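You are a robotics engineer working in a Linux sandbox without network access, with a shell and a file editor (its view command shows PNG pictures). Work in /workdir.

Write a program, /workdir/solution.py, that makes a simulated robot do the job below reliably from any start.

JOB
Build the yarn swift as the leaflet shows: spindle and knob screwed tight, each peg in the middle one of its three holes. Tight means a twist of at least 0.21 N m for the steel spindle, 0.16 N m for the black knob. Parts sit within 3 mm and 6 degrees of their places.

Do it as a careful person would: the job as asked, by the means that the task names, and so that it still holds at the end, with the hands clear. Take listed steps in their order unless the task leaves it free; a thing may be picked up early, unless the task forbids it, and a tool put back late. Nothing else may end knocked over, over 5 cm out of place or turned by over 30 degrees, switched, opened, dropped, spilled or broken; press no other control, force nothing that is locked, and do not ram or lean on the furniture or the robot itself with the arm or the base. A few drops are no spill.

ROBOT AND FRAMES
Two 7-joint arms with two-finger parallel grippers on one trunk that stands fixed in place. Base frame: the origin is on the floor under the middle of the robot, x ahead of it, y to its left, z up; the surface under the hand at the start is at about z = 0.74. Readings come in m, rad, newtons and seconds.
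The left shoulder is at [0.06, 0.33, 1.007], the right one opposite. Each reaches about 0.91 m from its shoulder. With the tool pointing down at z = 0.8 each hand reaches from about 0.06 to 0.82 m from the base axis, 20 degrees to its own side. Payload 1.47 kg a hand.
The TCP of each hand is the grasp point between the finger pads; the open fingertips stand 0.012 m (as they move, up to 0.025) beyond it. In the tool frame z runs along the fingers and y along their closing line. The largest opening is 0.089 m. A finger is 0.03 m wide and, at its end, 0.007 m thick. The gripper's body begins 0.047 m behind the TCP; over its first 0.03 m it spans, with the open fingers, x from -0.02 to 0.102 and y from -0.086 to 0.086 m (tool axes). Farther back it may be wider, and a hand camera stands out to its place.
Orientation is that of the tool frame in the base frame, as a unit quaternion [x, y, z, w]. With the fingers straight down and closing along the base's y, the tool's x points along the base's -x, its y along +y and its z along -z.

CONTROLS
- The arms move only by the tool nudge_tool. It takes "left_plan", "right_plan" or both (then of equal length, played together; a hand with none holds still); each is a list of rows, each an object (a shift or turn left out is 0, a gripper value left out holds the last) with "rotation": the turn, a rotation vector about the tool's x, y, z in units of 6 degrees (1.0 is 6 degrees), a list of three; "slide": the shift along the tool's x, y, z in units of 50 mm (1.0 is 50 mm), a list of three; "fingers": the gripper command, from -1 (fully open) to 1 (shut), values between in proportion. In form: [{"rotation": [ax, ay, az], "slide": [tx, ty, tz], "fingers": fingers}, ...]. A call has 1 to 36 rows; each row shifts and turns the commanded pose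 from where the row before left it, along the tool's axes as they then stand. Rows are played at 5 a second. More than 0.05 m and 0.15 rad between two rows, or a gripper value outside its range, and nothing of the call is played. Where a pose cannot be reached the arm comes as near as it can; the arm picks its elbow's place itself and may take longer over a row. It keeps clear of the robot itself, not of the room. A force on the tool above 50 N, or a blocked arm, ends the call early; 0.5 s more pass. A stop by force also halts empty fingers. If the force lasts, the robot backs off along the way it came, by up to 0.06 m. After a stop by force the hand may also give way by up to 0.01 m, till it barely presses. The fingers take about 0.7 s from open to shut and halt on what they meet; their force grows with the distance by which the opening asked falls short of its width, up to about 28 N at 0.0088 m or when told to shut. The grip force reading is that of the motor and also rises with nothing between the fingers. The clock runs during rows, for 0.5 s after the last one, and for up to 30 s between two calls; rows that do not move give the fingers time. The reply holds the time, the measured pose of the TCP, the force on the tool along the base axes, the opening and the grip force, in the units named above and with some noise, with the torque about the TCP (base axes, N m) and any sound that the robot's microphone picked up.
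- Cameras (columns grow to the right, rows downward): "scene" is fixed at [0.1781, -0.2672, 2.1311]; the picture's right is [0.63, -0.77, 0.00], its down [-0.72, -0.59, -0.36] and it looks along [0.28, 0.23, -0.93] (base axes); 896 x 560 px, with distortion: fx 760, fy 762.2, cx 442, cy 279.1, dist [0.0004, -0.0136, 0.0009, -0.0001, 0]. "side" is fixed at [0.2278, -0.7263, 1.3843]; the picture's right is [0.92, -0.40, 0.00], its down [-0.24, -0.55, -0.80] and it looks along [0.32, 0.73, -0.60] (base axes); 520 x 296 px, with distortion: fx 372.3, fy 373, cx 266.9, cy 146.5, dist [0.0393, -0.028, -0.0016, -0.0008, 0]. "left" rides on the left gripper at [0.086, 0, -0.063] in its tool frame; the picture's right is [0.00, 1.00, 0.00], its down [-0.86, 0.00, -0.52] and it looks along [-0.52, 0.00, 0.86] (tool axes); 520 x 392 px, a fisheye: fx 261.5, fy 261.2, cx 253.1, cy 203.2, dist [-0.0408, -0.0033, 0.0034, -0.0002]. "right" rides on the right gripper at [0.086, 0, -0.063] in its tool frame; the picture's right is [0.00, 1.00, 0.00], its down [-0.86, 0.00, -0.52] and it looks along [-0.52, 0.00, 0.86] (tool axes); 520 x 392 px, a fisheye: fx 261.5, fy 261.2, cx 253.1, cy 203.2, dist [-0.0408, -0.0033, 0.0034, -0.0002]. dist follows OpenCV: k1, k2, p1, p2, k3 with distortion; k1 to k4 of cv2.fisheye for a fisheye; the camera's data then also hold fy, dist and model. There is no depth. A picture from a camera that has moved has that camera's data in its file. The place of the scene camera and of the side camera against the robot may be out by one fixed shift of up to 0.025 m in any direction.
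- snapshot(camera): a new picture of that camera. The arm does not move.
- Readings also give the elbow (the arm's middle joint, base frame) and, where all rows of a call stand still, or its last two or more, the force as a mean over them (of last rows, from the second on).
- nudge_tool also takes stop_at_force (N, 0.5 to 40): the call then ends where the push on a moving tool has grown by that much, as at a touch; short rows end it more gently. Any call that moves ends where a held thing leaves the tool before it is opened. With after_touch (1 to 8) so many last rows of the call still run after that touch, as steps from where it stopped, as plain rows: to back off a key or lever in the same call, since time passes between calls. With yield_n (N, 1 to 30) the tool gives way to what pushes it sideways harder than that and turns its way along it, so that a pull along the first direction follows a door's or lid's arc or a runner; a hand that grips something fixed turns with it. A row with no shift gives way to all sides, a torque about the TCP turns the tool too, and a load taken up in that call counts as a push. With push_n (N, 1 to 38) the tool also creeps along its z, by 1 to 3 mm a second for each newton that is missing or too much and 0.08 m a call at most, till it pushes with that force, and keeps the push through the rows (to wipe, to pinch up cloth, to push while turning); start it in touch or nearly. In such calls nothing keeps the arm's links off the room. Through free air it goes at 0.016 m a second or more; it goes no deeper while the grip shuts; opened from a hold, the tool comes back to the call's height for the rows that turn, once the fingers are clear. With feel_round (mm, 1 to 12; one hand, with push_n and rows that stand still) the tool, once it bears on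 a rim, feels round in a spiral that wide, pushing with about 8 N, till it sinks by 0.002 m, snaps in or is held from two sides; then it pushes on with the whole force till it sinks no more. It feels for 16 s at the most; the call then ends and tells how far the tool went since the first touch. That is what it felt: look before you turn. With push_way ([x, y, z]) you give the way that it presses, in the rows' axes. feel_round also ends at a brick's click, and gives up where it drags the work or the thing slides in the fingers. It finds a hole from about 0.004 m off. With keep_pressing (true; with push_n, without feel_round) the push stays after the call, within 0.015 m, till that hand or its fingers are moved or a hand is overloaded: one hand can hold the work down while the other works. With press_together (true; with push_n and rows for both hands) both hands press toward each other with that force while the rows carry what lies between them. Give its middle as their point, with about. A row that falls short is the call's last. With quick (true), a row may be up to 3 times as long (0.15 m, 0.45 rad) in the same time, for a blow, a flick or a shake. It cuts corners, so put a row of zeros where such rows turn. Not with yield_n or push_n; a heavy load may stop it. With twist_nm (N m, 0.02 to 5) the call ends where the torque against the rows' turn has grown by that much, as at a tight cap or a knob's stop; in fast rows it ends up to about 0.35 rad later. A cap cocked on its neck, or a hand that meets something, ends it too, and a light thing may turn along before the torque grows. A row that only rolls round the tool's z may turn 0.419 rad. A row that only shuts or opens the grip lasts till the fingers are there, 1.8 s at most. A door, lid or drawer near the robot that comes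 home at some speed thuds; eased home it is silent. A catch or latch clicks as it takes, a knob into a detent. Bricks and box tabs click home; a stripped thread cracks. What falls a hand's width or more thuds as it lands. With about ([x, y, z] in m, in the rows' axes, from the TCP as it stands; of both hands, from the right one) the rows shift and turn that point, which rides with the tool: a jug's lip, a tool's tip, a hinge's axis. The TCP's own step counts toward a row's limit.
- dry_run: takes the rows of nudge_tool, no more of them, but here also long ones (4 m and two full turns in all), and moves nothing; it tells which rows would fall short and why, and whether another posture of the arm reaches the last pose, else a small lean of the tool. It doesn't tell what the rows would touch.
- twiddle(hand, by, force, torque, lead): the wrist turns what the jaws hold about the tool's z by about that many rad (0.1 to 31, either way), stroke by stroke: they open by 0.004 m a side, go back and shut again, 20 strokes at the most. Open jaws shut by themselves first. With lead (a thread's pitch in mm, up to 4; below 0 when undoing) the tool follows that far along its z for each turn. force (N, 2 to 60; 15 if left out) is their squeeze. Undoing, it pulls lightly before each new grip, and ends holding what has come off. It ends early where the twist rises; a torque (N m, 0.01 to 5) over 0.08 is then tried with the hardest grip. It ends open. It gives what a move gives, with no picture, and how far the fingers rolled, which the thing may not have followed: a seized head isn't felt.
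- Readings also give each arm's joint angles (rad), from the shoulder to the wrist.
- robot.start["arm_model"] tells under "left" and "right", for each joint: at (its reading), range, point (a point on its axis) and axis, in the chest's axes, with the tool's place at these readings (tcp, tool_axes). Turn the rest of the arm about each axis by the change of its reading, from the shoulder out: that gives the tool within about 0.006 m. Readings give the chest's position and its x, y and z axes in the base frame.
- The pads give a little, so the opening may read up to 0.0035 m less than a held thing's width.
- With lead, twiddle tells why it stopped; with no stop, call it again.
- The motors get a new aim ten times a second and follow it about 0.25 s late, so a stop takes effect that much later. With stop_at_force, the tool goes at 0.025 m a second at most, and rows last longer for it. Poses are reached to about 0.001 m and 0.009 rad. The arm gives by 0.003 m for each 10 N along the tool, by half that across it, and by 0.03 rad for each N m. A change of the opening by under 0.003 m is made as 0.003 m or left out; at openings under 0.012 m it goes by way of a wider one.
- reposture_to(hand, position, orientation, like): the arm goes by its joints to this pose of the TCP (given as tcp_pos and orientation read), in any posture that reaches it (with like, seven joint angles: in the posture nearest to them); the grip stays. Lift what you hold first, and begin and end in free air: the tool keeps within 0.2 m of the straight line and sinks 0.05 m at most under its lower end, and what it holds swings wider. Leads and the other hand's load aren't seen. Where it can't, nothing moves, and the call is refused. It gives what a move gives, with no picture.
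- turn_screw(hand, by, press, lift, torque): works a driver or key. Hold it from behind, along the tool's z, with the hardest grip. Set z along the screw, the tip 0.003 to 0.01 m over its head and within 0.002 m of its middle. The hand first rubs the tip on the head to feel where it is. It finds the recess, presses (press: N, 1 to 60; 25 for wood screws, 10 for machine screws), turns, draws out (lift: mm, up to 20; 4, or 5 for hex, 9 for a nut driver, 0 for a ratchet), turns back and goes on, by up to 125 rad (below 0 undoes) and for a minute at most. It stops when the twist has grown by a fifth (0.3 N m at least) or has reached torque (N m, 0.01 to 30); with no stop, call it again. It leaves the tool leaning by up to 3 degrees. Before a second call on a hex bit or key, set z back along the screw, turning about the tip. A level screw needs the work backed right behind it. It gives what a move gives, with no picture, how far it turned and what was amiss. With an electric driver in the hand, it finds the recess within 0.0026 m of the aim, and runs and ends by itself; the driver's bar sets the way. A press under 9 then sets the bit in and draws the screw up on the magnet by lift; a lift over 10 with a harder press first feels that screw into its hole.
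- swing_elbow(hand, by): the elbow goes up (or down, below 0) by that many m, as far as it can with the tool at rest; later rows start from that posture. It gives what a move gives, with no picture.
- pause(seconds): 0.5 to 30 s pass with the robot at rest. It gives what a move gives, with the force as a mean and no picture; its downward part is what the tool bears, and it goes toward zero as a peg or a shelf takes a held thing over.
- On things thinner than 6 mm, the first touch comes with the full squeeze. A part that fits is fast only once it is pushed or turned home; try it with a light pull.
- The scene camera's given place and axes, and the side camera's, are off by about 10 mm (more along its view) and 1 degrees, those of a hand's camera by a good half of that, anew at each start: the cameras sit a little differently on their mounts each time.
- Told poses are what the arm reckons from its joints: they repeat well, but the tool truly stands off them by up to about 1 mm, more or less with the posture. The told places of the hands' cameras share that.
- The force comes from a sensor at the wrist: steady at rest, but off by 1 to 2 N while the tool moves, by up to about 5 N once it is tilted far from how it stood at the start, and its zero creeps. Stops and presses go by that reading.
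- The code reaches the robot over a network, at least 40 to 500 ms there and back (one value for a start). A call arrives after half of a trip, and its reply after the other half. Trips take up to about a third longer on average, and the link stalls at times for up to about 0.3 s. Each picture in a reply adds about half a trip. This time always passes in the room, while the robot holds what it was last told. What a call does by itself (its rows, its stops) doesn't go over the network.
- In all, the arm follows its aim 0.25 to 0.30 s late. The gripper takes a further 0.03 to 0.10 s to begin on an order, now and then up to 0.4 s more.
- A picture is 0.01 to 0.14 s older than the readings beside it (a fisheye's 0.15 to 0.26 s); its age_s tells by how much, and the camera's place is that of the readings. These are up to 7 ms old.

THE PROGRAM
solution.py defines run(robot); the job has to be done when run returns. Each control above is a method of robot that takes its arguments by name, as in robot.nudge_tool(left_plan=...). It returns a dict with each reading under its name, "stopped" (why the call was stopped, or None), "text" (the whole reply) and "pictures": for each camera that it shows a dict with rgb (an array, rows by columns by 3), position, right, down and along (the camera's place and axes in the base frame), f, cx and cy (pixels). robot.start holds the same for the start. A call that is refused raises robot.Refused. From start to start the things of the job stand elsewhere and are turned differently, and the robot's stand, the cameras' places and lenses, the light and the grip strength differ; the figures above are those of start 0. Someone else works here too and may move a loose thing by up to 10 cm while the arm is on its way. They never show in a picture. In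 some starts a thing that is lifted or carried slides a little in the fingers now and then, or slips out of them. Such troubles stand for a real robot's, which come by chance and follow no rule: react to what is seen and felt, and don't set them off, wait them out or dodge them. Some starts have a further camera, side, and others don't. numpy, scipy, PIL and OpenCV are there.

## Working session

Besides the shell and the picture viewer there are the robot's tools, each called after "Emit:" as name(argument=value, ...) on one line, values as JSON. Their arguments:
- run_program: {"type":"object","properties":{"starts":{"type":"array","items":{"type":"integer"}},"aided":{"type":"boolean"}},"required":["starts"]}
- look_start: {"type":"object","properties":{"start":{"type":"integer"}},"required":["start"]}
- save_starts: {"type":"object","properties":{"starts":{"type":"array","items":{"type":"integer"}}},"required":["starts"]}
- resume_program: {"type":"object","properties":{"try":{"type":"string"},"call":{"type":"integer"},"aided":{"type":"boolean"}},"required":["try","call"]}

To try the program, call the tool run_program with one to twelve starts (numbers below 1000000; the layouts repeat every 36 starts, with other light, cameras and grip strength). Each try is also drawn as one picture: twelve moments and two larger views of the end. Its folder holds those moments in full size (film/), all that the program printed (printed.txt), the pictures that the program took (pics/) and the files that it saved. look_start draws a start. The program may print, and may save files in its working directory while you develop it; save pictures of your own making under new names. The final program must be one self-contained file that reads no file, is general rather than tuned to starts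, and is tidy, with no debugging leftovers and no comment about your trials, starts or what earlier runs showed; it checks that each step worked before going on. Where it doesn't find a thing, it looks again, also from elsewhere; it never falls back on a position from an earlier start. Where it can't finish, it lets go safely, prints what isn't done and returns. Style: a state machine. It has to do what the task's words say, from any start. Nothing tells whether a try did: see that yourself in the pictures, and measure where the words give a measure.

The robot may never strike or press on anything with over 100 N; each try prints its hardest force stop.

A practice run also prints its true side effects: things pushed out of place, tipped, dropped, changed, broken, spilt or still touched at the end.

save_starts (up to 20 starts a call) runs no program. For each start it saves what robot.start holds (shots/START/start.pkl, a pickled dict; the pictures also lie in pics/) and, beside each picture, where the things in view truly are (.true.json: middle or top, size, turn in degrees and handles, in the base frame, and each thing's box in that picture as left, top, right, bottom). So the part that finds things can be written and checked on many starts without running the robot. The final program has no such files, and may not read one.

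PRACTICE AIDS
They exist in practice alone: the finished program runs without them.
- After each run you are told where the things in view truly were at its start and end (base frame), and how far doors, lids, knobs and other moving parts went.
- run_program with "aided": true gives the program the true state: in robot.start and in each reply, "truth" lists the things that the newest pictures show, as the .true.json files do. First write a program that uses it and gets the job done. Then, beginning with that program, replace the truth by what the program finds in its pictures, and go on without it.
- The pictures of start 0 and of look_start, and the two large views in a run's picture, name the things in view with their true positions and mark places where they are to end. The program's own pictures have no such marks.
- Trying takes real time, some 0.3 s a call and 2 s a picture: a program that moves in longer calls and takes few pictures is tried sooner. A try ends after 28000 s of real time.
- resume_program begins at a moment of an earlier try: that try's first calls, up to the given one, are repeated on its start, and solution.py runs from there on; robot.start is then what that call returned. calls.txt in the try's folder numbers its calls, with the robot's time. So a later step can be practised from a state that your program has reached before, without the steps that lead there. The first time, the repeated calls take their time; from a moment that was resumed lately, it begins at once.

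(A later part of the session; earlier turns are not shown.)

```bash
cd /workdir && cat src/d_plan.py
```

```text
# ---------------------------------------------------------------------------------------------
# Ways to hold the parts
# ---------------------------------------------------------------------------------------------

ARMS, FEET = ("beech arm", "walnut arm"), ("beech foot", "walnut foot")
BARS = ARMS + FEET


@dataclass(eq=False)
class Grip:
    """The tool's pose in a part's frame. mounts: whether the part can be fitted while held so."""
    tool: np.ndarray
    width: float
    cost: float
    mounts: bool


def pinch(width, point, tilt=0, aside=0, depth=0, frame=np.eye(4), cost=0.0, mounts=False):
    """A grip (mm, degrees) with a point of the part depth behind the fingertips and aside from their middle."""
    tool = frame @ moved(pointing_down(0, tilt * DEG), np.array(point) * MM)
    return Grip(tool @ shift(-aside * MM, 0, depth * MM - fingertip(width * MM)), width * MM, cost, mounts)


def bar_grips(shape, places, tilts, rolls=(0,)):
    """Grips across a bar's +x half, tilted along it and rolled about it.

    places: distances from its middle, below zero with the camera outside, and their costs.
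    """
    grips = []
    for (place, cost), tilt, roll in itertools.product(places, tilts, rolls):
        slant = abs(wrap(roll, 90))
        width, height = np.ptp(shape.corners, axis=0)[[2, 1] if round(roll / 90) % 2 else [1, 2]] / MM
        low = 2.5 + 15 * abs(np.sin(tilt * DEG)) + (width / 2 + 13) * np.sin(slant * DEG) - height / 2
        frame = shift(*shape.middle) @ turn(z=np.pi * (place < 0)) @ turn(x=roll * DEG)
        grips.append(pinch(width + slant / 8, (place, 0, low), tilt, frame=frame, mounts=roll == 0,
                           cost=cost + abs(tilt) / 40 + slant / 2))
    return grips


def drum_grips(width, height, mounts):
    """Grips across a round part from all slants, firm ones and ones that keep clear of the table."""
    return [pinch(width, (0, 0, height), tilt, aside, depth, mounts=mounts,
                  cost=cost + abs(np.sin(tilt * DEG)) + abs(aside) / 15)
            for tilt in range(-180, 180, 12) for aside in (-9, 0, 9) for depth, cost in ((0.5, 3.5), (2.5, 1.4), (6, 0.5))]


BAR_PLACES = ((42, 0), (-42, 0.8), (70, 2.5), (-70, 3.3))
LEANING_GRIPS = {kind: bar_grips(SHAPES[kind], BAR_PLACES, (0, 15, -15), (9, -9, 16, -16)) for kind in BARS}
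GRIPS = {kind: bar_grips(SHAPES[kind], BAR_PLACES, (0, 15, -15, 30), (0, 90, -90, 180)) for kind in BARS}
GRIPS.update({
    "spacer": [pinch(27, (0, 0, 12), mounts=True)] + drum_grips(27, 16, True),
    "ring": [pinch(26.5, (0, 0, 1.5), mounts=True)] + drum_grips(26.5, 4.5, True),
    "knob": [pinch(30, (0, 0, 6), mounts=True)] + drum_grips(30, 13, False),
    "spindle": [pinch(8, (0, 0, 75), mounts=True), pinch(8, (0, 0, 84), cost=1.5, mounts=True),
                *(pinch(29.5, (0, 0, 29), side * tilt, 0, 6, cost=abs(tilt - 90) / 40)
                  for side in (-1, 1) for tilt in (70, 90, 110, 125)),
                *(pinch(16, (0, 0, radius), 0, aside, frame=shift(z=29 * MM) @ turn(x=np.pi / 2),
                        cost=radius / 4 + abs(aside) / 12) for radius in (7, 9) for aside in (-8, 0, 8)),
                *(pinch(8, (0, 0, place), side * tilt, 0, depth, cost=1 + abs(place - 35) / 30 + abs(tilt - 98) / 30)
                  for side in (-1, 1) for place, tilt, depth in (
                      (3, 98, 10), (3, 120, 9), (58, 98, 6), (68, 98, 5), (80, 98, 4), (95, 98, 3),
                      (57, 80, 4), (57, 68, 2), (72, 80, 2.5), (72, 68, 0)))],
    "peg": [pinch(14, (0, 0, 35), mounts=True), pinch(14, (0, 0, 44), cost=2.0, mounts=True),
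            *(pinch(14, (0, 0, place), side * (90 + tilt), 0, depth, cost=place / 30 + abs(tilt) / 15)
              for side in (-1, 1) for place in (20, 50, 75)
              for tilt, depth in ((0, 4), (20, 1), (-20, 1), (35, -3), (-35, -3)))],
})
FOOT_HOLDS = bar_grips(SHAPES["beech foot"], ((84, 0),), (-25, -33, -41, -50)) + \
    bar_grips(SHAPES["beech foot"], ((-84, 0.3),), (20, 33))
ARM_HOLDS = bar_grips(SHAPES["beech arm"], ((147, 0),), (0, -15, -30)) + \
    bar_grips(SHAPES["beech arm"], ((-147, 0.3),), (0, 15, 30))
COLLAR_HOLDS = [pinch(29.5, (0, 0, 28), -40, -8, 1.5), pinch(29.5, (0, 0, 28), -33, -8, 1.5, cost=0.5)]


@lru_cache(maxsize=None)
def symmetries(kind, step=15):
    """The turns, in a part's frame, that leave it looking the same."""
    if kind in BARS:
        return [np.eye(4), turn(z=np.pi)]
    middle = SHAPES[kind].middle
    flips = [np.eye(4), shift(*middle) @ turn(y=np.pi) @ shift(*-middle)][:2 if kind in ("spacer", "ring") else 1]
    return [flip @ turn(z=angle * DEG) for flip in flips for angle in range(0, 360, step)]


# ---------------------------------------------------------------------------------------------
# Planning
# ---------------------------------------------------------------------------------------------

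HOVER = 55 * MM
STANDOFF = 65 * MM


class Relief:
    """A height map of what stands on the table. The hands come to everything from straight above."""

    ORIGIN, SIZE = np.array([-0.1, -0.8]), np.array([650, 800])
    CROWDING = ((0, 8.0), (1, 4.0), (2, 2.0), (3, 1.0), (5, 0.3), (7, 0.0))

    def __init__(self, points):
        heights = np.full(self.SIZE, TABLE, np.float32)
        np.maximum.at(heights, self.cells(points), points[:, 2])
        self.maps = {0: cv2.morphologyEx(heights, cv2.MORPH_CLOSE, np.ones((5, 5)))}

    def cells(self, points):
        cells = np.clip(np.rint((points[..., :2] - self.ORIGIN) / CELL).astype(int), 0, self.SIZE - 1)
        return cells[..., 0], cells[..., 1]

    def widened(self, margin):
        if margin not in self.maps:
            self.maps[margin] = cv2.dilate(self.maps[0], cv2.getStructuringElement(cv2.MORPH_ELLIPSE, (2 * margin + 1,) * 2))
        return self.maps[margin]

    def rise(self, points, margin=12):
        """How far the points must rise to be over everything within margin cells of them."""
        return (self.widened(margin)[self.cells(points)] - points[:, 2]).max()

    def crowding(self, tool, opening):
        """A cost for how close the gripper comes to things beside it; infinity if it touches."""
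        skin = gripper(opening).skin
        points = apply(tool, skin)
        points[:, 2] -= 4 * MM * ramp(fingertip(opening) - skin[:, 2], 0.01, 0.04)
        cells, crowding = self.cells(points), np.inf
        for margin, cost in self.CROWDING:
            if (self.widened(margin)[cells] > points[:, 2] - 0.5 * MM).any():
                break
            crowding = cost
        return crowding

    def distances(self):
        """How far each cell is from the nearest thing."""
        return cv2.distanceTransform((self.maps[0] < TABLE + 2 * MM).astype(np.uint8), cv2.DIST_L2, 5) * CELL


@dataclass
class Stance:
    """A hand at a part that is turned by variant, and how wide the hand opens there."""
    cost: float
    hand: str
    grip: Grip
    variant: np.ndarray
    opening: float

    def tool(self, part_pose):
        return part_pose @ self.variant @ self.grip.tool


@dataclass
class Transfer:
    """How a part is taken and set down. With a meeting it changes hands there, in the receiver's stance."""
    cost: float
    take: Stance
    give: Stance
    meeting: np.ndarray = None
    receiver: Stance = None


def cheapest(options):
    return min((option for option in options if option), key=lambda option: option.cost, default=None)


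@lru_cache(maxsize=None)
def shared_grips(kind, first, second):
    """The turns of the second grip at which a hand can take the part over from one with the first."""
    def gap(relative, openings, backs):
        points = apply(relative, gripper(openings[1]).skin)
        return min(gripper(openings[0]).distance(points + back).min() for back in backs)

    variants, ways = [], (0, 0.5 * STANDOFF, STANDOFF)
    for variant in symmetries(kind, 45):
        relative = inverse(first.tool) @ variant @ second.tool
        if (gap(relative, (first.width, second.width + 0.024), [-way * relative[:3, 2] for way in ways]) > 5 * MM
                and gap(relative, (first.width + 0.016, second.width), [way * UP for way in ways]) > 5 * MM):
            variants.append(variant)
    return variants


class Planner:
    """Chooses stances among the things on the table.

    The targets are about to be gripped. failures: how often each hand and grip has led to a mishap.
    """

    def __init__(self, arms, obstacles, targets, failures):
        self.arms, self.failures = arms, failures
        self.bare = Relief(obstacles)
        self.full = Relief(np.vstack([obstacles] + [body.skin() for body in targets])) if targets else self.bare

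    def stance(self, hand, grip, part_pose, variants, taking=True, rise=HOVER, sequel=lambda tool: [], penalty=lambda tool: 0):
        """The best stance with this grip, or None. sequel: the poses that the hand goes on to; penalty: a further cost."""
        arm, relief, best = self.arms[hand], self.full if taking else self.bare, None
        tools = [part_pose @ variant @ grip.tool for variant in variants]
        doubt = 3 * max(self.failures[hand, grip] - 1, 0)
        strains = [doubt + max(arm.strain(each) + penalty(each) for each in [tool, *sequel(tool)]) for tool in tools]
        for k in np.argsort(strains):
            limit, later = best.cost if best else np.inf, sequel(tools[k])
            if strains[k] >= limit:
                break
            shut = max(self.bare.crowding(tool, grip.width) for tool in [tools[k], *later])
            if strains[k] + shut >= limit:
                continue
            crowding, opening = min((relief.crowding(tools[k], grip.width + play) + abs(play - 0.022) * 10, grip.width + play)
                                    for play in (0.030, 0.022, 0.016, 0.012, 0.008))
            cost = strains[k] + max(shut, crowding)
            if cost < limit and arm.reaches(tools[k], moved(tools[k], rise * UP), *later[-1:]):
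                best = Stance(cost, hand, grip, variants[k], opening)
        return best

    def hold(self, hands, grips, part_pose, variants, **options):
        """The best stance of any of the hands with any of the grips, or None."""
        stances = [self.stance(hand, grip, part_pose, variants, **options) for hand in hands for grip in grips]
        return min(filter(None, stances), key=lambda stance: stance.cost + stance.grip.cost, default=None)

    def carry(self, body, grips, goal, variants, hands=HANDS, **options):
        """The best way to take the part to the goal in one hand, or None."""
        best = None
        for grip, hand in itertools.product(sorted(grips, key=lambda grip: grip.cost), hands):
            if best and grip.cost + 2.0 >= best.cost:
                break
            take = self.stance(hand, grip, body.pose, symmetries(body.kind))
            if give := take and self.stance(hand, grip, goal, variants, False, **options):
                best = cheapest([best, Transfer(grip.cost + take.cost + give.cost, take, give)])
        return best

    def hand_over(self, body, grips, goal, variants, hands=HANDS, **options):
        """The best way to take the part in one hand and bring it to the goal in the other, or None."""
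        takes = [self.stance(OTHER[hand], grip, body.pose, symmetries(body.kind)) for hand in hands for grip in GRIPS[body.kind]]
        gives = [self.stance(hand, grip, goal, variants, False, **options) for hand in hands for grip in grips]
        pairs = [Transfer(take.cost + take.grip.cost + give.cost + give.grip.cost, take, give)
                 for take, give in itertools.product(filter(None, takes), filter(None, gives)) if take.hand != give.hand]
        for pair in sorted(pairs, key=lambda pair: pair.cost):
            for variant, meeting in self.meetings(body, pair):
                pair.meeting = meeting
                pair.receiver = Stance(0.0, pair.give.hand, pair.give.grip, variant, pair.give.grip.width + 0.024)
                return pair
        return None

    def meetings(self, body, pair):
        """Poses in the air at which both hands can hold the part, with the turn of the receiver's grip.

        Crossed closing lines come first, since each pair of pads then squares the part for the other.
        """
        giver, receiver, options = self.arms[pair.take.hand], self.arms[pair.give.hand], []
        first = pair.take.grip.tool
        for variant in shared_grips(body.kind, pair.take.grip, pair.give.grip):
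            second = variant @ pair.give.grip.tool
            across, down = unit((first - second)[:3, 2]), (first + second)[:3, 2]
            downs = [unit(down)] if norm(down) > 0.3 else [unit(np.cross(across, side * first[:3, 1])) for side in (-1, 1)]
            for down, heading, x, y in itertools.product(downs, (60, 90, 120), (0.42, 0.52), (-0.1, 0.0, 0.1)):
                upright = pose(np.array([across, np.cross(across, down), -down]))
                meeting = shift(x, y, TABLE + 0.15) @ turn(z=-giver.side * heading * DEG) @ upright @ shift(*-body.shape.middle)
                strain = giver.strain(meeting @ first) + receiver.strain(meeting @ second)
                options.append((strain + abs(y) + 5 * abs(first[:3, 1] @ second[:3, 1]), variant, meeting))
        for cost, variant, meeting in sorted(options, key=lambda option: option[0]):
            tools = [meeting @ first, meeting @ variant @ pair.give.grip.tool]
            if np.isfinite(cost):
                points = np.vstack([body.at(meeting).skin()] + [apply(tool, gripper(0.06).skin) for tool in tools])
                lift = (max(self.bare.rise(points), TABLE + 0.04 - points[:, 2].min()) + 0.025) * UP
                if all(arm.reaches(moved(tool, lift), moved(tool, lift) @ shift(z=-STANDOFF))
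                       for arm, tool in zip((giver, receiver), tools)):
                    yield variant, moved(meeting, lift)

    def free_spots(self, body, attitude, area, site, keep_out, for_both):
        """Poses in which the part can lie on a clear spot away from the site, the best first."""
        distances, spots = self.bare.distances(), []
        places = np.mgrid[area[0, 0]:area[1, 0]:0.015, area[0, 1]:area[1, 1]:0.015, TABLE:TABLE + 0.5].reshape(3, -1).T
        near, far = np.sort([norm((places - arm.pivots[0])[:, :2]) for arm in self.arms.values()], 0)
        costs = norm(places - body.middle) + 4 * np.maximum((far if for_both else near) - 0.62, 0) + 4 * np.maximum(0.3 - near, 0)
        costs += 20 * np.maximum(0.31 - places[:, 0], 0)
        for angle in np.arange(0, 360, 15) * DEG:
            lying = turn(z=angle) @ resting(body.kind, attitude)
            skin = apply(lying, body.shape.skin)[:, :2]
            points = places[:, None, :2] + np.unique(np.rint(skin / 0.012), axis=0) * 0.012
            room = np.minimum(distances[self.bare.cells(points)], norm(points - site[:2]) - keep_out + 0.03).min(1)
            inside = ((points > area[0]) & (points < area[1])).all((1, 2))
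            merit = np.where(inside & (room > 0.025), costs + 8 * np.maximum(0.05 - room, 0), np.inf)
            spots.append((merit.min(), moved(lying, places[merit.argmin()])))
        spots.sort(key=lambda spot: spot[0])
        turns = symmetries(body.kind, 90) if len(body.shape.drums) and abs(attitude[2, 2]) < 0.99 else [np.eye(4)]
        return [spot @ each for merit, spot in spots if np.isfinite(merit) and merit < spots[0][0] + 0.12 for each in turns]

    def viewpoint(self, place, hands, points, avoid):
        """A hand and a pose for it that looks down at the place aslant, from a heading unlike those to avoid.

        The points ride on the tool and stay clear of everything.
        """
        options = []
        for hand, heading, tilt in itertools.product(hands, np.arange(0, 360, 20) * DEG, np.array([-15, 0, 15]) * DEG):
            tool = pointing_down(heading, tilt)
            tool = moved(tool, place + [0, 0, 0.01] - apply(tool, [-0.03, 0, 0.13]))
            tool = moved(tool, max(self.bare.rise(apply(tool, points)) + 0.03, 0) * UP)
            alike = sum(abs(wrap(heading - other)) < 90 * DEG for other in avoid)
            options.append((self.arms[hand].strain(tool) + 3 * alike + 10 * tool[2, 3] + (tilt < 0), hand, tool))
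        for _, hand, tool in sorted(options, key=lambda option: option[0]):
            if self.arms[hand].reaches(tool):
                return hand, tool
        raise Mishap("no hand can look at that place")

    def route(self, hand, start, goal, points, floor):
        """Poses a row apart that take the points, which ride on the tool, over everything on the way."""
        arm = self.arms[hand]
        ends = [np.r_[tool[:3, 3], arm.twist(tool), attitude_of(tool)[1]] for tool in (start, goal)]
        change = ends[1] - ends[0]
        turning = abs(change[3] + arm.azimuth(goal[:3, 3]) - arm.azimuth(start[:3, 3]))
        count = int(max(norm(change[:3]) / 0.035, np.hypot(turning, norm(change[4:])) / 0.125)) + 1
        tools = [moved(turn(*v[4:]) @ pose(arm.upright(v[:3], v[3])[:3, :3]), v[:3]) for v in np.linspace(*ends, count + 1)]
        heights = []
        for tool in tools:
            placed = apply(tool, points)
            heights.append(tool[2, 3] + max(self.bare.rise(placed) + 0.015, floor - placed[:, 2].min(), 0))
        heights = np.minimum(np.maximum.accumulate(heights), np.maximum.accumulate(heights[::-1])[::-1])
        heights = cv2.dilate(heights, np.ones(3)).ravel()
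        corners = [start, *(arm.drawn_in(moved(tool, (height - tool[2, 3]) * UP)) for tool, height in zip(tools, heights)), goal]
        return [step for a, b in zip(corners, corners[1:]) if not np.allclose(a, b, atol=0.3 * MM)
                for step in straight(a, b, 0.045)]
```

```bash
cd /workdir && cat src/f_skills.py
```

```text
# ---------------------------------------------------------------------------------------------
# Skills
# ---------------------------------------------------------------------------------------------

# Camera places, headings and tilts for the left hand; the right hand's are their mirror images.
SURVEY = (((0.68, 0.30, 1.11), 180, -22), ((0.55, 0.14, 1.07), -90, -15),
          ((0.55, 0.06, 1.07), 90, -15), ((0.50, 0.22, 1.05), 25, -10))
PARK = np.array([0.38, 0.44, 1.03])
TOUCH, HEAVIEST = 3.0, 3.2
PEG_PUSH = 9.0
SAG = 0.5 * MM
PECKS = np.array([(-0.3, 0), (-1.2, 0), (0.8, 0), (-0.3, 1), (-0.3, -1), (-2.1, 0), (1.7, 0),
                  (-1.2, 1), (-1.2, -1), (0.8, 1), (0.8, -1)]) * 1.2 * MM
PALM = 47 * MM
STROKE_END = 150 * DEG
TIGHTENING_STROKE = 0.8
SNUG, AMPLE_TWIST, HARDEST_TWIST = 0.13, 0.235, 0.36
GIVE = 0.3 * MM
PRESSES = ((12, 0.6 * MM), (22, 0.6 * MM), (32, 2.5 * MM), (38, 0.0))
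ROTOR = ("beech arm", "walnut arm", "peg 1", "peg 2", "peg 3", "peg 4")


@dataclass
class Load:
    """A part in a hand. The body's pose is in the tool frame; hanging: the upward force read as it hangs free."""
    body: Body
    grip: Grip
    hanging: float = 0.0


class Hands:
    """Moves, looks, grips and releases, and keeps the scene up to date."""

    def __init__(self, robot):
        self.rig, self.scene = Rig(robot), Scene()
        self.loads, self.anchors, self.parked = {}, {}, set()
        self.openings = dict.fromkeys(HANDS, WIDEST)
        self.attempt, self.failures = None, Counter()
        self.unladen = 0.0

    def carried(self):
        return {hand: load.body.at(self.rig.pose(hand) @ load.body.pose) for hand, load in self.loads.items()}

    def planner(self, hand=None, targets=(), extra=()):
        """A planner for one hand, which minds the other, or for either. targets: loose parts or step names."""
        bodies = self.scene.bodies(but=targets) + list(extra)
        if hand and OTHER[hand] not in self.parked:
            bodies += [self.rig.gripper(OTHER[hand])] + [body for owner, body in self.carried().items() if owner != hand]
        built = self.scene.swift.bodies() if self.scene.swift else {}
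        targets = [built.get(target, target) for target in targets if target in built or isinstance(target, Body)]
        return Planner(self.rig.arms, np.vstack([self.scene.clutter] + [body.skin() for body in bodies]), targets, self.failures)

    def outline_points(self, hand, opening=0.0):
        points = gripper(max(self.rig.opening(hand), opening)).skin
        return np.vstack([points, self.loads[hand].body.skin()]) if hand in self.loads else points

    def travel(self, hand, goal, opening=None, rest=0):
        """Goes over everything to the goal, and sets the fingers on the way."""
        rig, start = self.rig, self.rig.pose(hand)
        low = hand in self.loads and not self.scene.missing(list(self.carried().values()))
        floor = TABLE + (0.04 if low else 0.12) * (norm((goal - start)[:2, 3]) > 0.06)
        rows = rig.rows(hand, self.planner(hand).route(hand, start, goal, self.outline_points(hand, opening or 0.0), floor))
        if opening is not None:
            rows.insert(len(rows) // 2, {**STILL, **fingers_row(opening)})
            self.openings[hand] = opening
        self.parked.discard(hand)
        rig.play(hand, rows + [STILL] * rest)
        if not rig.is_at(hand, goal, 6 * MM, 3 * DEG):
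            note("travel fell short", hand, (goal - rig.pose(hand))[:3, 3] * 1000, rig.readings[f"{hand}_joint angles"])  #DEV
            here, there = (rig.arms[hand].drawn_in(moved(tool, max(PARK[2] - tool[2, 3], 0) * UP))
                           for tool in (rig.pose(hand), goal))
            rig.move(hand, here)
            rig.reposture(hand, self.parking(hand))
            rig.reposture(hand, there)
            rig.move(hand, goal, rest=3)
            if not rig.is_at(hand, goal, 6 * MM, 3 * DEG):
                raise Mishap(f"the {hand} hand did not get to its goal")

    def parking(self, hand):
        return self.rig.arms[hand].upright(PARK * [1, SIDE[hand], 1])

    def park(self, hand):
        if hand not in self.parked:
            self.travel(hand, self.parking(hand))
            if self.rig.has_drifted(hand):
                self.rig.reposture(hand, self.parking(hand))
            self.parked.add(hand)

    def survey(self):
        """Views of the whole table from both hands, which start and end empty and parked."""
        rig, views = self.rig, []
        for hand in HANDS:
            rig.set_fingers(hand, WIDEST)
            self.parked.discard(hand)
            for place, heading, tilt in SURVEY:
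                tool = pointing_down(SIDE[hand] * heading * DEG, tilt * DEG)
                rig.reposture(hand, moved(tool, np.array(place) * [1, SIDE[hand], 1] - apply(tool, rig.mounts[hand][:3, 3])))
                rig.call("pause", seconds=0.5)
                views.append(rig.look(hand))
            rig.reposture(hand, self.parking(hand))
            self.parked.add(hand)
        return views

    def look_at(self, place, count):
        """Views of a place from different sides. A hand with a load looks past it, so as not to carry it far."""
        views, hands, opening = [], list(self.loads) or HANDS, None if self.loads else WIDEST
        for _ in range(count):
            headings = [attitude_of(view.tool)[0] for view in views]
            hand, tool = self.planner().viewpoint(place, hands, self.outline_points(hands[0], opening or 0.0), headings)
            self.park(OTHER[hand])
            self.travel(hand, tool, opening, rest=3)
            views.append(self.rig.look(hand, self.carried().values()))
        return views

    def sight_part(self, body, view):
        """Refits a loose part, or the block that it stands in, and gives the part's pose."""
        scene = self.scene
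        seen = scene.fixtures["block"] if body in scene.socketed else body
        match = fit(seen, [view], scene.bodies(), LYING, reaches=(5, 4, 3, 3) if seen.kind == "spindle" else (8, 5, 3, 3))
        truth_note(self.rig, match.body)  #DEV
        note("sight", seen.kind, (match.body.place - seen.place) * 1000, match.share, match.count)  #DEV
        if not match:
            scene.remove(seen)
            raise Mishap(f"the {seen.kind} is not where it was")
        scene.move(seen, match.body.pose)
        return body.pose

    def sight_swift(self, views):
        swift = self.scene.swift
        before = swift.centre  #DEV
        swift.lost = not swift.locate(views, self.scene.around_swift() + list(self.carried().values()))
        note("swift", (swift.centre - before) * 1000, np.degrees(list(swift.yaws.values())))  #DEV
        if swift.lost:
            raise Mishap("the swift is not where it was")

    def fit_slid(self, hand, views):
        """The best fit of the part in the hand, from wherever it may have slid or tipped between the pads."""
        tool, load = views[0].grippers[HANDS.index(hand)].pose, self.loads[hand].body
        down = unit(tool[2, 1] * tool[:3, 1] - UP)
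        axes = np.c_[np.cross(tool[:3, 1], down), tool[:3, 1], down]
        spread = (0.3, 0.2, 4, 0.2, 3, 0.2) if len(views) == 1 else (4, 0.5, 4, 0.5, 4, 0.5)
        guesses = [load.at(moved(tool @ turn(y=tip * DEG), drop * MM * down) @ load.pose)
                   for drop in (0, 4, 8, 13, 18) for tip in ((0, -6, 6, -14, 14) if load.shape.radius > 0.03 else (0,))]
        return max((fit(guess, views, self.scene.bodies(), spread, axes, (6, 4, 3, 3)) for guess in guesses),
                   key=lambda slid: slid.merit - 0.5 * norm(rotation_between(tool @ load.pose, slid.body.pose)))

    def sight_load(self, hand, views, may_have_slid=True):
        """Refits the part in the hand to a view from that hand, or to one from each. Gives the match."""
        tool, load = views[0].grippers[HANDS.index(hand)].pose, self.loads[hand].body
        spread = (0.8, 0.2, 0.1, 0.2, 0.4, 0.2) if len(views) == 1 else (1, 0.4, 1, 0.4, 1.5, 0.4)
        match = fit(load.at(tool @ load.pose), views, self.scene.bodies(), spread, tool[:3, :3], (5, 4, 3, 3))
        if may_have_slid and match.share < 0.9:
            slid = self.fit_slid(hand, views)
            note("slid?", match.share, match.count, match.shown, slid.share, slid.count, slid.shown)  #DEV
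            if slid and slid.share > match.share + 1.2 / np.sqrt(slid.shown):
                match = slid
        held = load.at(tool @ load.pose)  #DEV
        truth_note(self.rig, match.body)  #DEV
        note("load", len(views), (match.body.middle - held.middle) @ tool[:3, :3] * 1000, np.degrees(rotation_between(held.pose, match.body.pose)), match.share, match.count)  #DEV
        if match:
            load.pose = inverse(tool) @ match.body.pose
        return match

    def shut(self, hand, width):
        self.rig.set_fingers(hand, 0.0)
        note("grip", self.rig.opening(hand) * 1000, self.rig.readings[f"{hand}_grip_force"], self.rig.force(hand))  #DEV
        self.check_grip(hand, width)

    def check_grip(self, hand, width):
        if not -4.5 * MM < self.rig.opening(hand) - width < 3.2 * MM:
            raise Mishap("the fingers did not close on the part")

    def reach(self, stance, part_pose, sight):
        """Looks from above and goes down around a part. sight(view) gives the part's pose; so does this."""
        rig, hand, tool = self.rig, stance.hand, stance.tool(part_pose)
        self.attempt = hand, stance.grip
        hover = max(HOVER, self.planner(hand).bare.rise(apply(tool, gripper(stance.opening).skin)) + 0.016)
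        self.travel(hand, rig.arms[hand].drawn_in(moved(tool, hover * UP)), stance.opening, rest=3)
        self.unladen, part_pose = rig.force(hand)[2], sight(rig.look(hand))
        tool = stance.tool(part_pose)
        above = rig.arms[hand].drawn_in(moved(tool, hover * UP))
        if rig.play(hand, rig.rows(hand, [above] + straight(above, tool, 5 * MM)) + [STILL] * 2, stop_at_force=4):
            raise Mishap("the hand touched something on its way down")
        if not rig.is_at(hand, tool, 0.8 * MM, 1 * DEG):
            rig.move(hand, tool, rest=2)
        if not rig.is_at(hand, tool, 3 * MM, 3 * DEG):
            raise Mishap(f"the {hand} hand did not get down to the part")
        return part_pose

    def release(self, hand, opening=None, way=0.06 * UP):
        """Opens, unless told otherwise as wide as the hand came, and draws back."""
        rig = self.rig
        self.loads.pop(hand, None)
        self.anchors.pop(hand, None)
        path = straight(rig.pose(hand), moved(rig.pose(hand), way), 0.015)
        rig.play(hand, [fingers_row(opening or self.openings[hand])] + rig.rows(hand, path) + [STILL] * 3)

    def back_off(self, hand):
        """Rises clear of the work. Only a part that comes along freely stays in the hand."""
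        rig = self.rig
        if hand in self.loads and rig.opening(hand) > self.loads[hand].grip.width - 4.5 * MM:
            rise = self.planner(hand).bare.rise(apply(rig.pose(hand), self.outline_points(hand)), 2)
            if not rig.move(hand, moved(rig.pose(hand), max(rise + 0.01, 0.0) * UP), 4 * MM, stop_at_force=6):
                return
        self.release(hand)

    def take_up(self, stance, body, part_pose):
        """Notes a part as held; the fingers have centred it."""
        x, _, z = (inverse(self.rig.pose(stance.hand)) @ stance.tool(part_pose))[:3, 3]
        self.loads[stance.hand] = Load(body.at(shift(x, 0, z) @ inverse(stance.grip.tool)), stance.grip)

    def pick(self, body, stance):
        """Lifts a loose part. If more hangs on it than any part weighs, it is set back."""
        rig, hand = self.rig, stance.hand
        self.park(OTHER[hand])
        part_pose = self.reach(stance, body.pose, lambda view: self.sight_part(body, view))
        self.scene.remove(body)
        self.shut(hand, stance.grip.width)
        self.take_up(stance, body, part_pose)
        down = rig.pose(hand)
        rig.move(hand, moved(down, 0.03 * UP), 0.008)
        note("weight", self.unladen - rig.force(hand)[2])  #DEV
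        if self.unladen - rig.force(hand)[2] > HEAVIEST:
            rig.move(hand, down, 0.004)
            self.release(hand)
            raise Mishap(f"the {body.kind} does not come free")

    def hand_over(self, transfer):
        rig, giver, receiver = self.rig, transfer.take.hand, transfer.receiver
        self.travel(giver, transfer.meeting @ inverse(self.loads[giver].body.pose))
        self.travel(receiver.hand, receiver.tool(transfer.meeting) @ shift(z=-STANDOFF), receiver.opening, rest=3)
        self.sight_load(giver, [rig.look(hand) for hand in HANDS])
        held = self.carried()[giver]
        tool = receiver.tool(held.pose)
        standoff = tool @ shift(z=-STANDOFF)
        path = straight(rig.pose(receiver.hand), standoff, 5 * MM) + straight(standoff, tool, 5 * MM)
        try:
            if rig.play(receiver.hand, rig.rows(receiver.hand, path) + [STILL] * 2, stop_at_force=4):
                raise Mishap("the hand touched the part that it was to take over")
            rig.move_exactly(receiver.hand, tool)
            self.shut(receiver.hand, receiver.grip.width)
        except Mishap:
            self.release(receiver.hand, way=(standoff - rig.pose(receiver.hand))[:3, 3])
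            raise
        self.take_up(receiver, held, held.pose)
        self.release(giver, self.loads[giver].grip.width + 0.016, -STANDOFF * rig.pose(giver)[:3, 2])
        self.sight_load(receiver.hand, [rig.look(hand) for hand in HANDS])
        self.park(giver)

    def steady(self):
        """Takes a hand that holds the swift back to its pose; it gives way at each touch of the other."""
        for hand, anchor in self.anchors.items():
            if not self.rig.is_at(hand, anchor, 0.7 * MM, 1 * DEG):
                self.rig.move(hand, anchor, 2 * MM, rest=1)

    def lower(self, hand, goal, rim=0.0, force=TOUCH):
        """Sinks until the load bears, slowly past a rim so high over the goal. Gives how high it stops."""
        self.steady()
        heights = [(self.rig.pose(hand) - goal)[2, 3]]
        while heights[-1] > -(4 + 0.65 * force) * MM:
            near = min(abs(heights[-1] - rim), abs(heights[-1])) < 8 * MM
            heights.append(heights[-1] - (1.5 if near else 5) * MM)
        self.rig.play(hand, self.rig.rows(hand, [moved(goal, height * UP) for height in heights]), stop_at_force=force)
        return (self.rig.pose(hand) - goal)[2, 3]

    def put_down(self, stance, part_pose):
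        """Sets the load on the table; gives it as it lies there."""
        hand, goal = stance.hand, part_pose @ stance.variant
        load = self.loads[hand]
        self.travel(hand, moved(goal @ inverse(load.body.pose), 0.045 * UP), rest=3)
        self.sight_load(hand, [self.rig.look(hand)])
        tool = goal @ inverse(load.body.pose)
        self.rig.move(hand, moved(tool, 0.04 * UP))
        gap = self.lower(hand, tool)
        note("put", gap * 1000)  #DEV
        if not -5.5 * MM < gap < 9 * MM:
            self.scene.avoid(load.body.at(goal))
            raise Mishap(f"the {load.body.kind} does not come to rest on the table there")
        self.release(hand, stance.opening)
        return load.body.at(part_pose @ stance.variant)

    def aim(self, step, view):
        """The step's seat, by the part that takes it as this view shows it."""
        self.sight_swift([view])
        swift, others = self.scene.swift, self.scene.bodies(but=[step.on]) + list(self.carried().values())
        base = swift.bodies()[step.on]
        match = fit(base, [view], others, (0.8, 0.8, 0, 0, 0, 0.5 if step.on in BARS else 0), reaches=(3, 3, 3))
        truth_note(self.rig, match.body)  #DEV
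        note("aim", step.on, (match.body.place - base.place) * 1000, match.share, match.count)  #DEV
        return (match.body.pose @ inverse(base.pose) if match else np.eye(4)) @ swift.seat(step)

    def line_up(self, hand, step, variant):
        """Looks at the load and at what takes it. Gives the view and the load's pose at home."""
        rig, load = self.rig, self.loads[hand]
        aside = shift(y=0.04 if step.kind in ARMS else 0.0)
        lookout = self.scene.swift.seat(step) @ variant @ aside @ inverse(load.body.pose)
        self.travel(hand, moved(lookout, (step.entry - step.home + 0.025) * UP), rest=3)
        load.hanging, view = rig.force(hand)[2], rig.look(hand)
        if self.sight_load(hand, [view]).refuted:
            raise Mishap(f"the {step.kind} is askew in the fingers")
        return view, self.aim(step, view) @ variant

    def peck(self, hand, goal, rim, aside, afresh):
        """Sinks the load toward its goal from just over a rim. Gives how high it stops."""
        rig, tool = self.rig, goal @ inverse(self.loads[hand].body.pose)
        tool = moved(tool, tool[:3, :2] @ aside * [1, 1, 0])
        if afresh:
            rig.move(hand, moved(tool, (rim + 18 * MM) * UP))
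            rig.move_exactly(hand, moved(tool, (rim + 7 * MM) * UP))
        else:
            rig.move(hand, moved(rig.pose(hand), ((tool - rig.pose(hand))[2, 3] + rim + 4 * MM) * UP))
        gap = self.lower(hand, tool, rim)
        note("gap", gap * 1000, rig.force(hand))  #DEV
        if gap < -5 * MM:
            raise Mishap("it meets nothing at its place")
        return gap

    def gauge(self, hand, view, early):
        """Corrects the load by a touch on a rim that came so much too early. Gives the correction."""
        if not 1.5 * MM < abs(early) < 9 * MM:
            return 0.0
        load = self.loads[hand].body
        load.pose = moved(load.pose, -early * view.tool[2, :3])
        note("gauge", early * 1000)  #DEV
        self.sight_load(hand, [view], may_have_slid=False)
        return early

    def let_in(self, hand, step, variant):
        """Lowers the load into or over what takes it; where it meets a rim, it tries again a little aside."""
        view, seat = self.line_up(hand, step, variant)
        goal, rim = moved(seat, step.drive * UP), step.entry - step.home - step.drive
        slack = 9 * MM if step.kind in ("spacer", "ring", "beech arm") else 3.5 * MM
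        gap = self.peck(hand, goal, rim, PECKS[0], True)
        if gap < slack:
            return
        correction = self.gauge(hand, view, gap + SAG - rim)
        gap -= correction
        for k, aside in enumerate(PECKS[0 if correction else 1:]):
            gap = self.peck(hand, goal, gap, aside, correction and k == 0)
            if gap < slack:
                return
        raise Mishap("it does not go home")

    def is_held_back(self, hand, load):
        """Whether the load resists a short lift."""
        self.rig.move(hand, moved(self.rig.pose(hand), 4 * MM * UP))
        note("lift", self.rig.force(hand)[2] - load.hanging)  #DEV
        return self.rig.force(hand)[2] < load.hanging - 1.7

    def stand_peg(self, hand, step, variant):
        """Feels the arm beside the hole, finds the hole by light touches and pushes the peg in so far that it stands."""
        view, seat = self.line_up(hand, step, variant)
        face = self.peck(hand, moved(seat, 11 * MM * self.scene.swift.seat(step)[:3, 0]), step.drive, PECKS[0], True)
        face -= self.gauge(hand, view, face + SAG - step.drive)
        for k, aside in enumerate(PECKS):
            gap = self.peck(hand, seat, face, aside, k == 0)
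            home = moved(self.rig.pose(hand), -gap * UP)
            if gap < face - 1.4 * MM or self.is_held_back(hand, self.loads[hand]):
                gap = self.lower(hand, home, gap, PEG_PUSH)
                note("push", gap * 1000, self.rig.force(hand))  #DEV
                if gap < face - 3.5 * MM:
                    return
        raise Mishap("it does not find its hole")

    def press(self, hand, seat):
        """Takes a peg that stands in its hole by the neck and pushes it home with the palm. Gives the gap that is left.

        The other hand bears down on the arm's far end in step, so that the arm stays level.
        """
        rig, arm, holder = self.rig, self.rig.arms[hand], OTHER[hand]
        home = arm.upright(seat[:3, 3] + (2 * SHAPES["peg"].middle[2] - PALM) * UP, arm.twist(rig.pose(hand)))

        def feel(expected):
            over = moved(home, (expected + 8 * MM) * UP)
            rig.play(hand, [fingers_row(0.026)] + rig.rows(hand, straight(rig.pose(hand), over, 5 * MM)))
            return self.lower(hand, home, expected)

        gap = feel(0.012)
        note("touch", gap * 1000)  #DEV
        for force, good in PRESSES:
            rig.set_fingers(hand, 0.0)
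            rig.shift_both({hand: home[:3, 3] - force * GIVE * UP, holder: self.anchors[holder][:3, 3] - 0.6 * force * GIVE * UP},
                           1.5 * MM, stop_at_force=40)
            note("press", force, (rig.pose(hand) - home)[:3, 3] * 1000, (rig.pose(holder) - self.anchors[holder])[2, 3] * 1000, rig.force(hand), rig.force(holder))  #DEV
            pressed = (rig.pose(hand) - home)[2, 3] + 1.3 * MM
            gap = min(feel(pressed), pressed)
            note("touch", gap * 1000)  #DEV
            if gap < good:
                break
        return gap

    def has_caught(self, hand, load, height):
        """Whether the knob has sunk onto its thread since the hand was at that height, or else resists a lift."""
        if self.rig.pose(hand)[2, 3] < height - 1.5 * MM:
            return True
        if not self.is_held_back(hand, load):
            return False
        self.rig.move(hand, moved(self.rig.pose(hand), -3 * MM * UP))
        return True

    def screw_in(self, hand, step):
        """Runs the load down its thread, stroke by stroke, until it bears."""
        rig, arm, swift = self.rig, self.rig.arms[hand], self.scene.swift
        held, load, gap = self.carried()[hand], self.loads.pop(hand), swift.fitted[step]
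        start, height = held.pose @ load.grip.tool, rig.pose(hand)[2, 3]
        needed, turned = gap / PITCH * 2 * np.pi + 1.0, arm.twist(start) + STROKE_END
        self.turn_about(hand, held.place, -turned, ROW_TURN, push_n=3, twist_nm=SNUG)
        note("stroke", turned, (rig.pose(hand) - start)[:3, 3] * 1000, rig.force(hand))  #DEV
        if step.kind == "knob" and not self.has_caught(hand, load, height):
            self.loads[hand] = load
            del swift.fitted[step]
            raise Mishap("its thread has not caught")
        while True:
            swift.add(step, max(1 - turned / needed, 0) * gap)
            # The arm gives while it grips, so the way back is reckoned once the fingers are open.
            rig.set_fingers(hand, load.grip.width + 0.026)
            regrip = arm.upright(start[:3, 3] + (swift.fitted[step] - gap) * UP, arm.twist(rig.pose(hand)))
            rig.play(hand, rig.rows(hand, straight(rig.pose(hand), regrip, 5 * MM))
                     + rig.roll_rows(arm.twist(regrip) - STROKE_END) + [STILL, fingers_row(0.0)])
            self.check_grip(hand, load.grip.width)
            angle = min(arm.twist(rig.pose(hand)) + STROKE_END, max(needed - turned, 0.5))
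            seated = rig.play(hand, rig.roll_rows(angle), push_n=3, twist_nm=SNUG)
            turned += angle
            note("stroke", turned, (rig.pose(hand) - start)[:3, 3] * 1000, rig.force(hand), rig.readings[f"{hand}_moment"][2], seated)  #DEV
            if seated or turned > needed - 0.5:
                swift.add(step)
                return

    def reach_swift(self, stance, name):
        """Goes down around a fitted part, and gives its pose."""
        def sight(view):
            self.sight_swift([view])
            return self.scene.swift.bodies()[name].pose

        return self.reach(stance, self.scene.swift.bodies()[name].pose, sight)

    def hold_swift(self, stance, name):
        self.reach_swift(stance, name)
        self.shut(stance.hand, stance.grip.width)
        self.anchors[stance.hand] = self.rig.pose(stance.hand)

    def tighten(self, stance, step):
        """Turns a screw on, stroke by stroke, until two strokes end with a twist to spare. Gives the lesser of the best two."""
        rig, hand, twists = self.rig, stance.hand, [0.0, 0.0]
        self.reach_swift(stance, step.name)
        centre, start = self.scene.swift.centre, rig.pose(hand)
        zero = rig.torque(hand, centre)
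        for _ in range(16):
            self.shut(hand, stance.grip.width)
            if self.turn_about(hand, centre, -TIGHTENING_STROKE, 0.04, twist_nm=HARDEST_TWIST):
                twists.append(0.8 * HARDEST_TWIST)
            else:
                twists.append(rig.torque(hand, centre) - zero)
            note("torque", twists[-1], zero, np.degrees(norm(rotation_between(start, rig.pose(hand)))), yaw_note(rig, hand))  #DEV
            if sorted(twists)[-2] > AMPLE_TWIST:
                break
            rig.play(hand, [fingers_row(stance.opening)] + rig.rows(hand, straight(rig.pose(hand), start, 5 * MM)) + [STILL])
        self.release(hand)
        return sorted(twists)[-2]

    def turn_about(self, hand, centre, angle, step, **options):
        """Turns the tool about the upright line through centre, at the height of the TCP."""
        tool, count = self.rig.pose(hand), int(abs(angle) / step) + 1
        about = apply(inverse(tool), np.r_[centre[:2], tool[2, 3]])
        rows = [{"rotation": (UP @ tool[:3, :3] * angle / count / (6 * DEG)).tolist()}] * count
        return self.rig.play(hand, rows, about=about.tolist(), **options)
```

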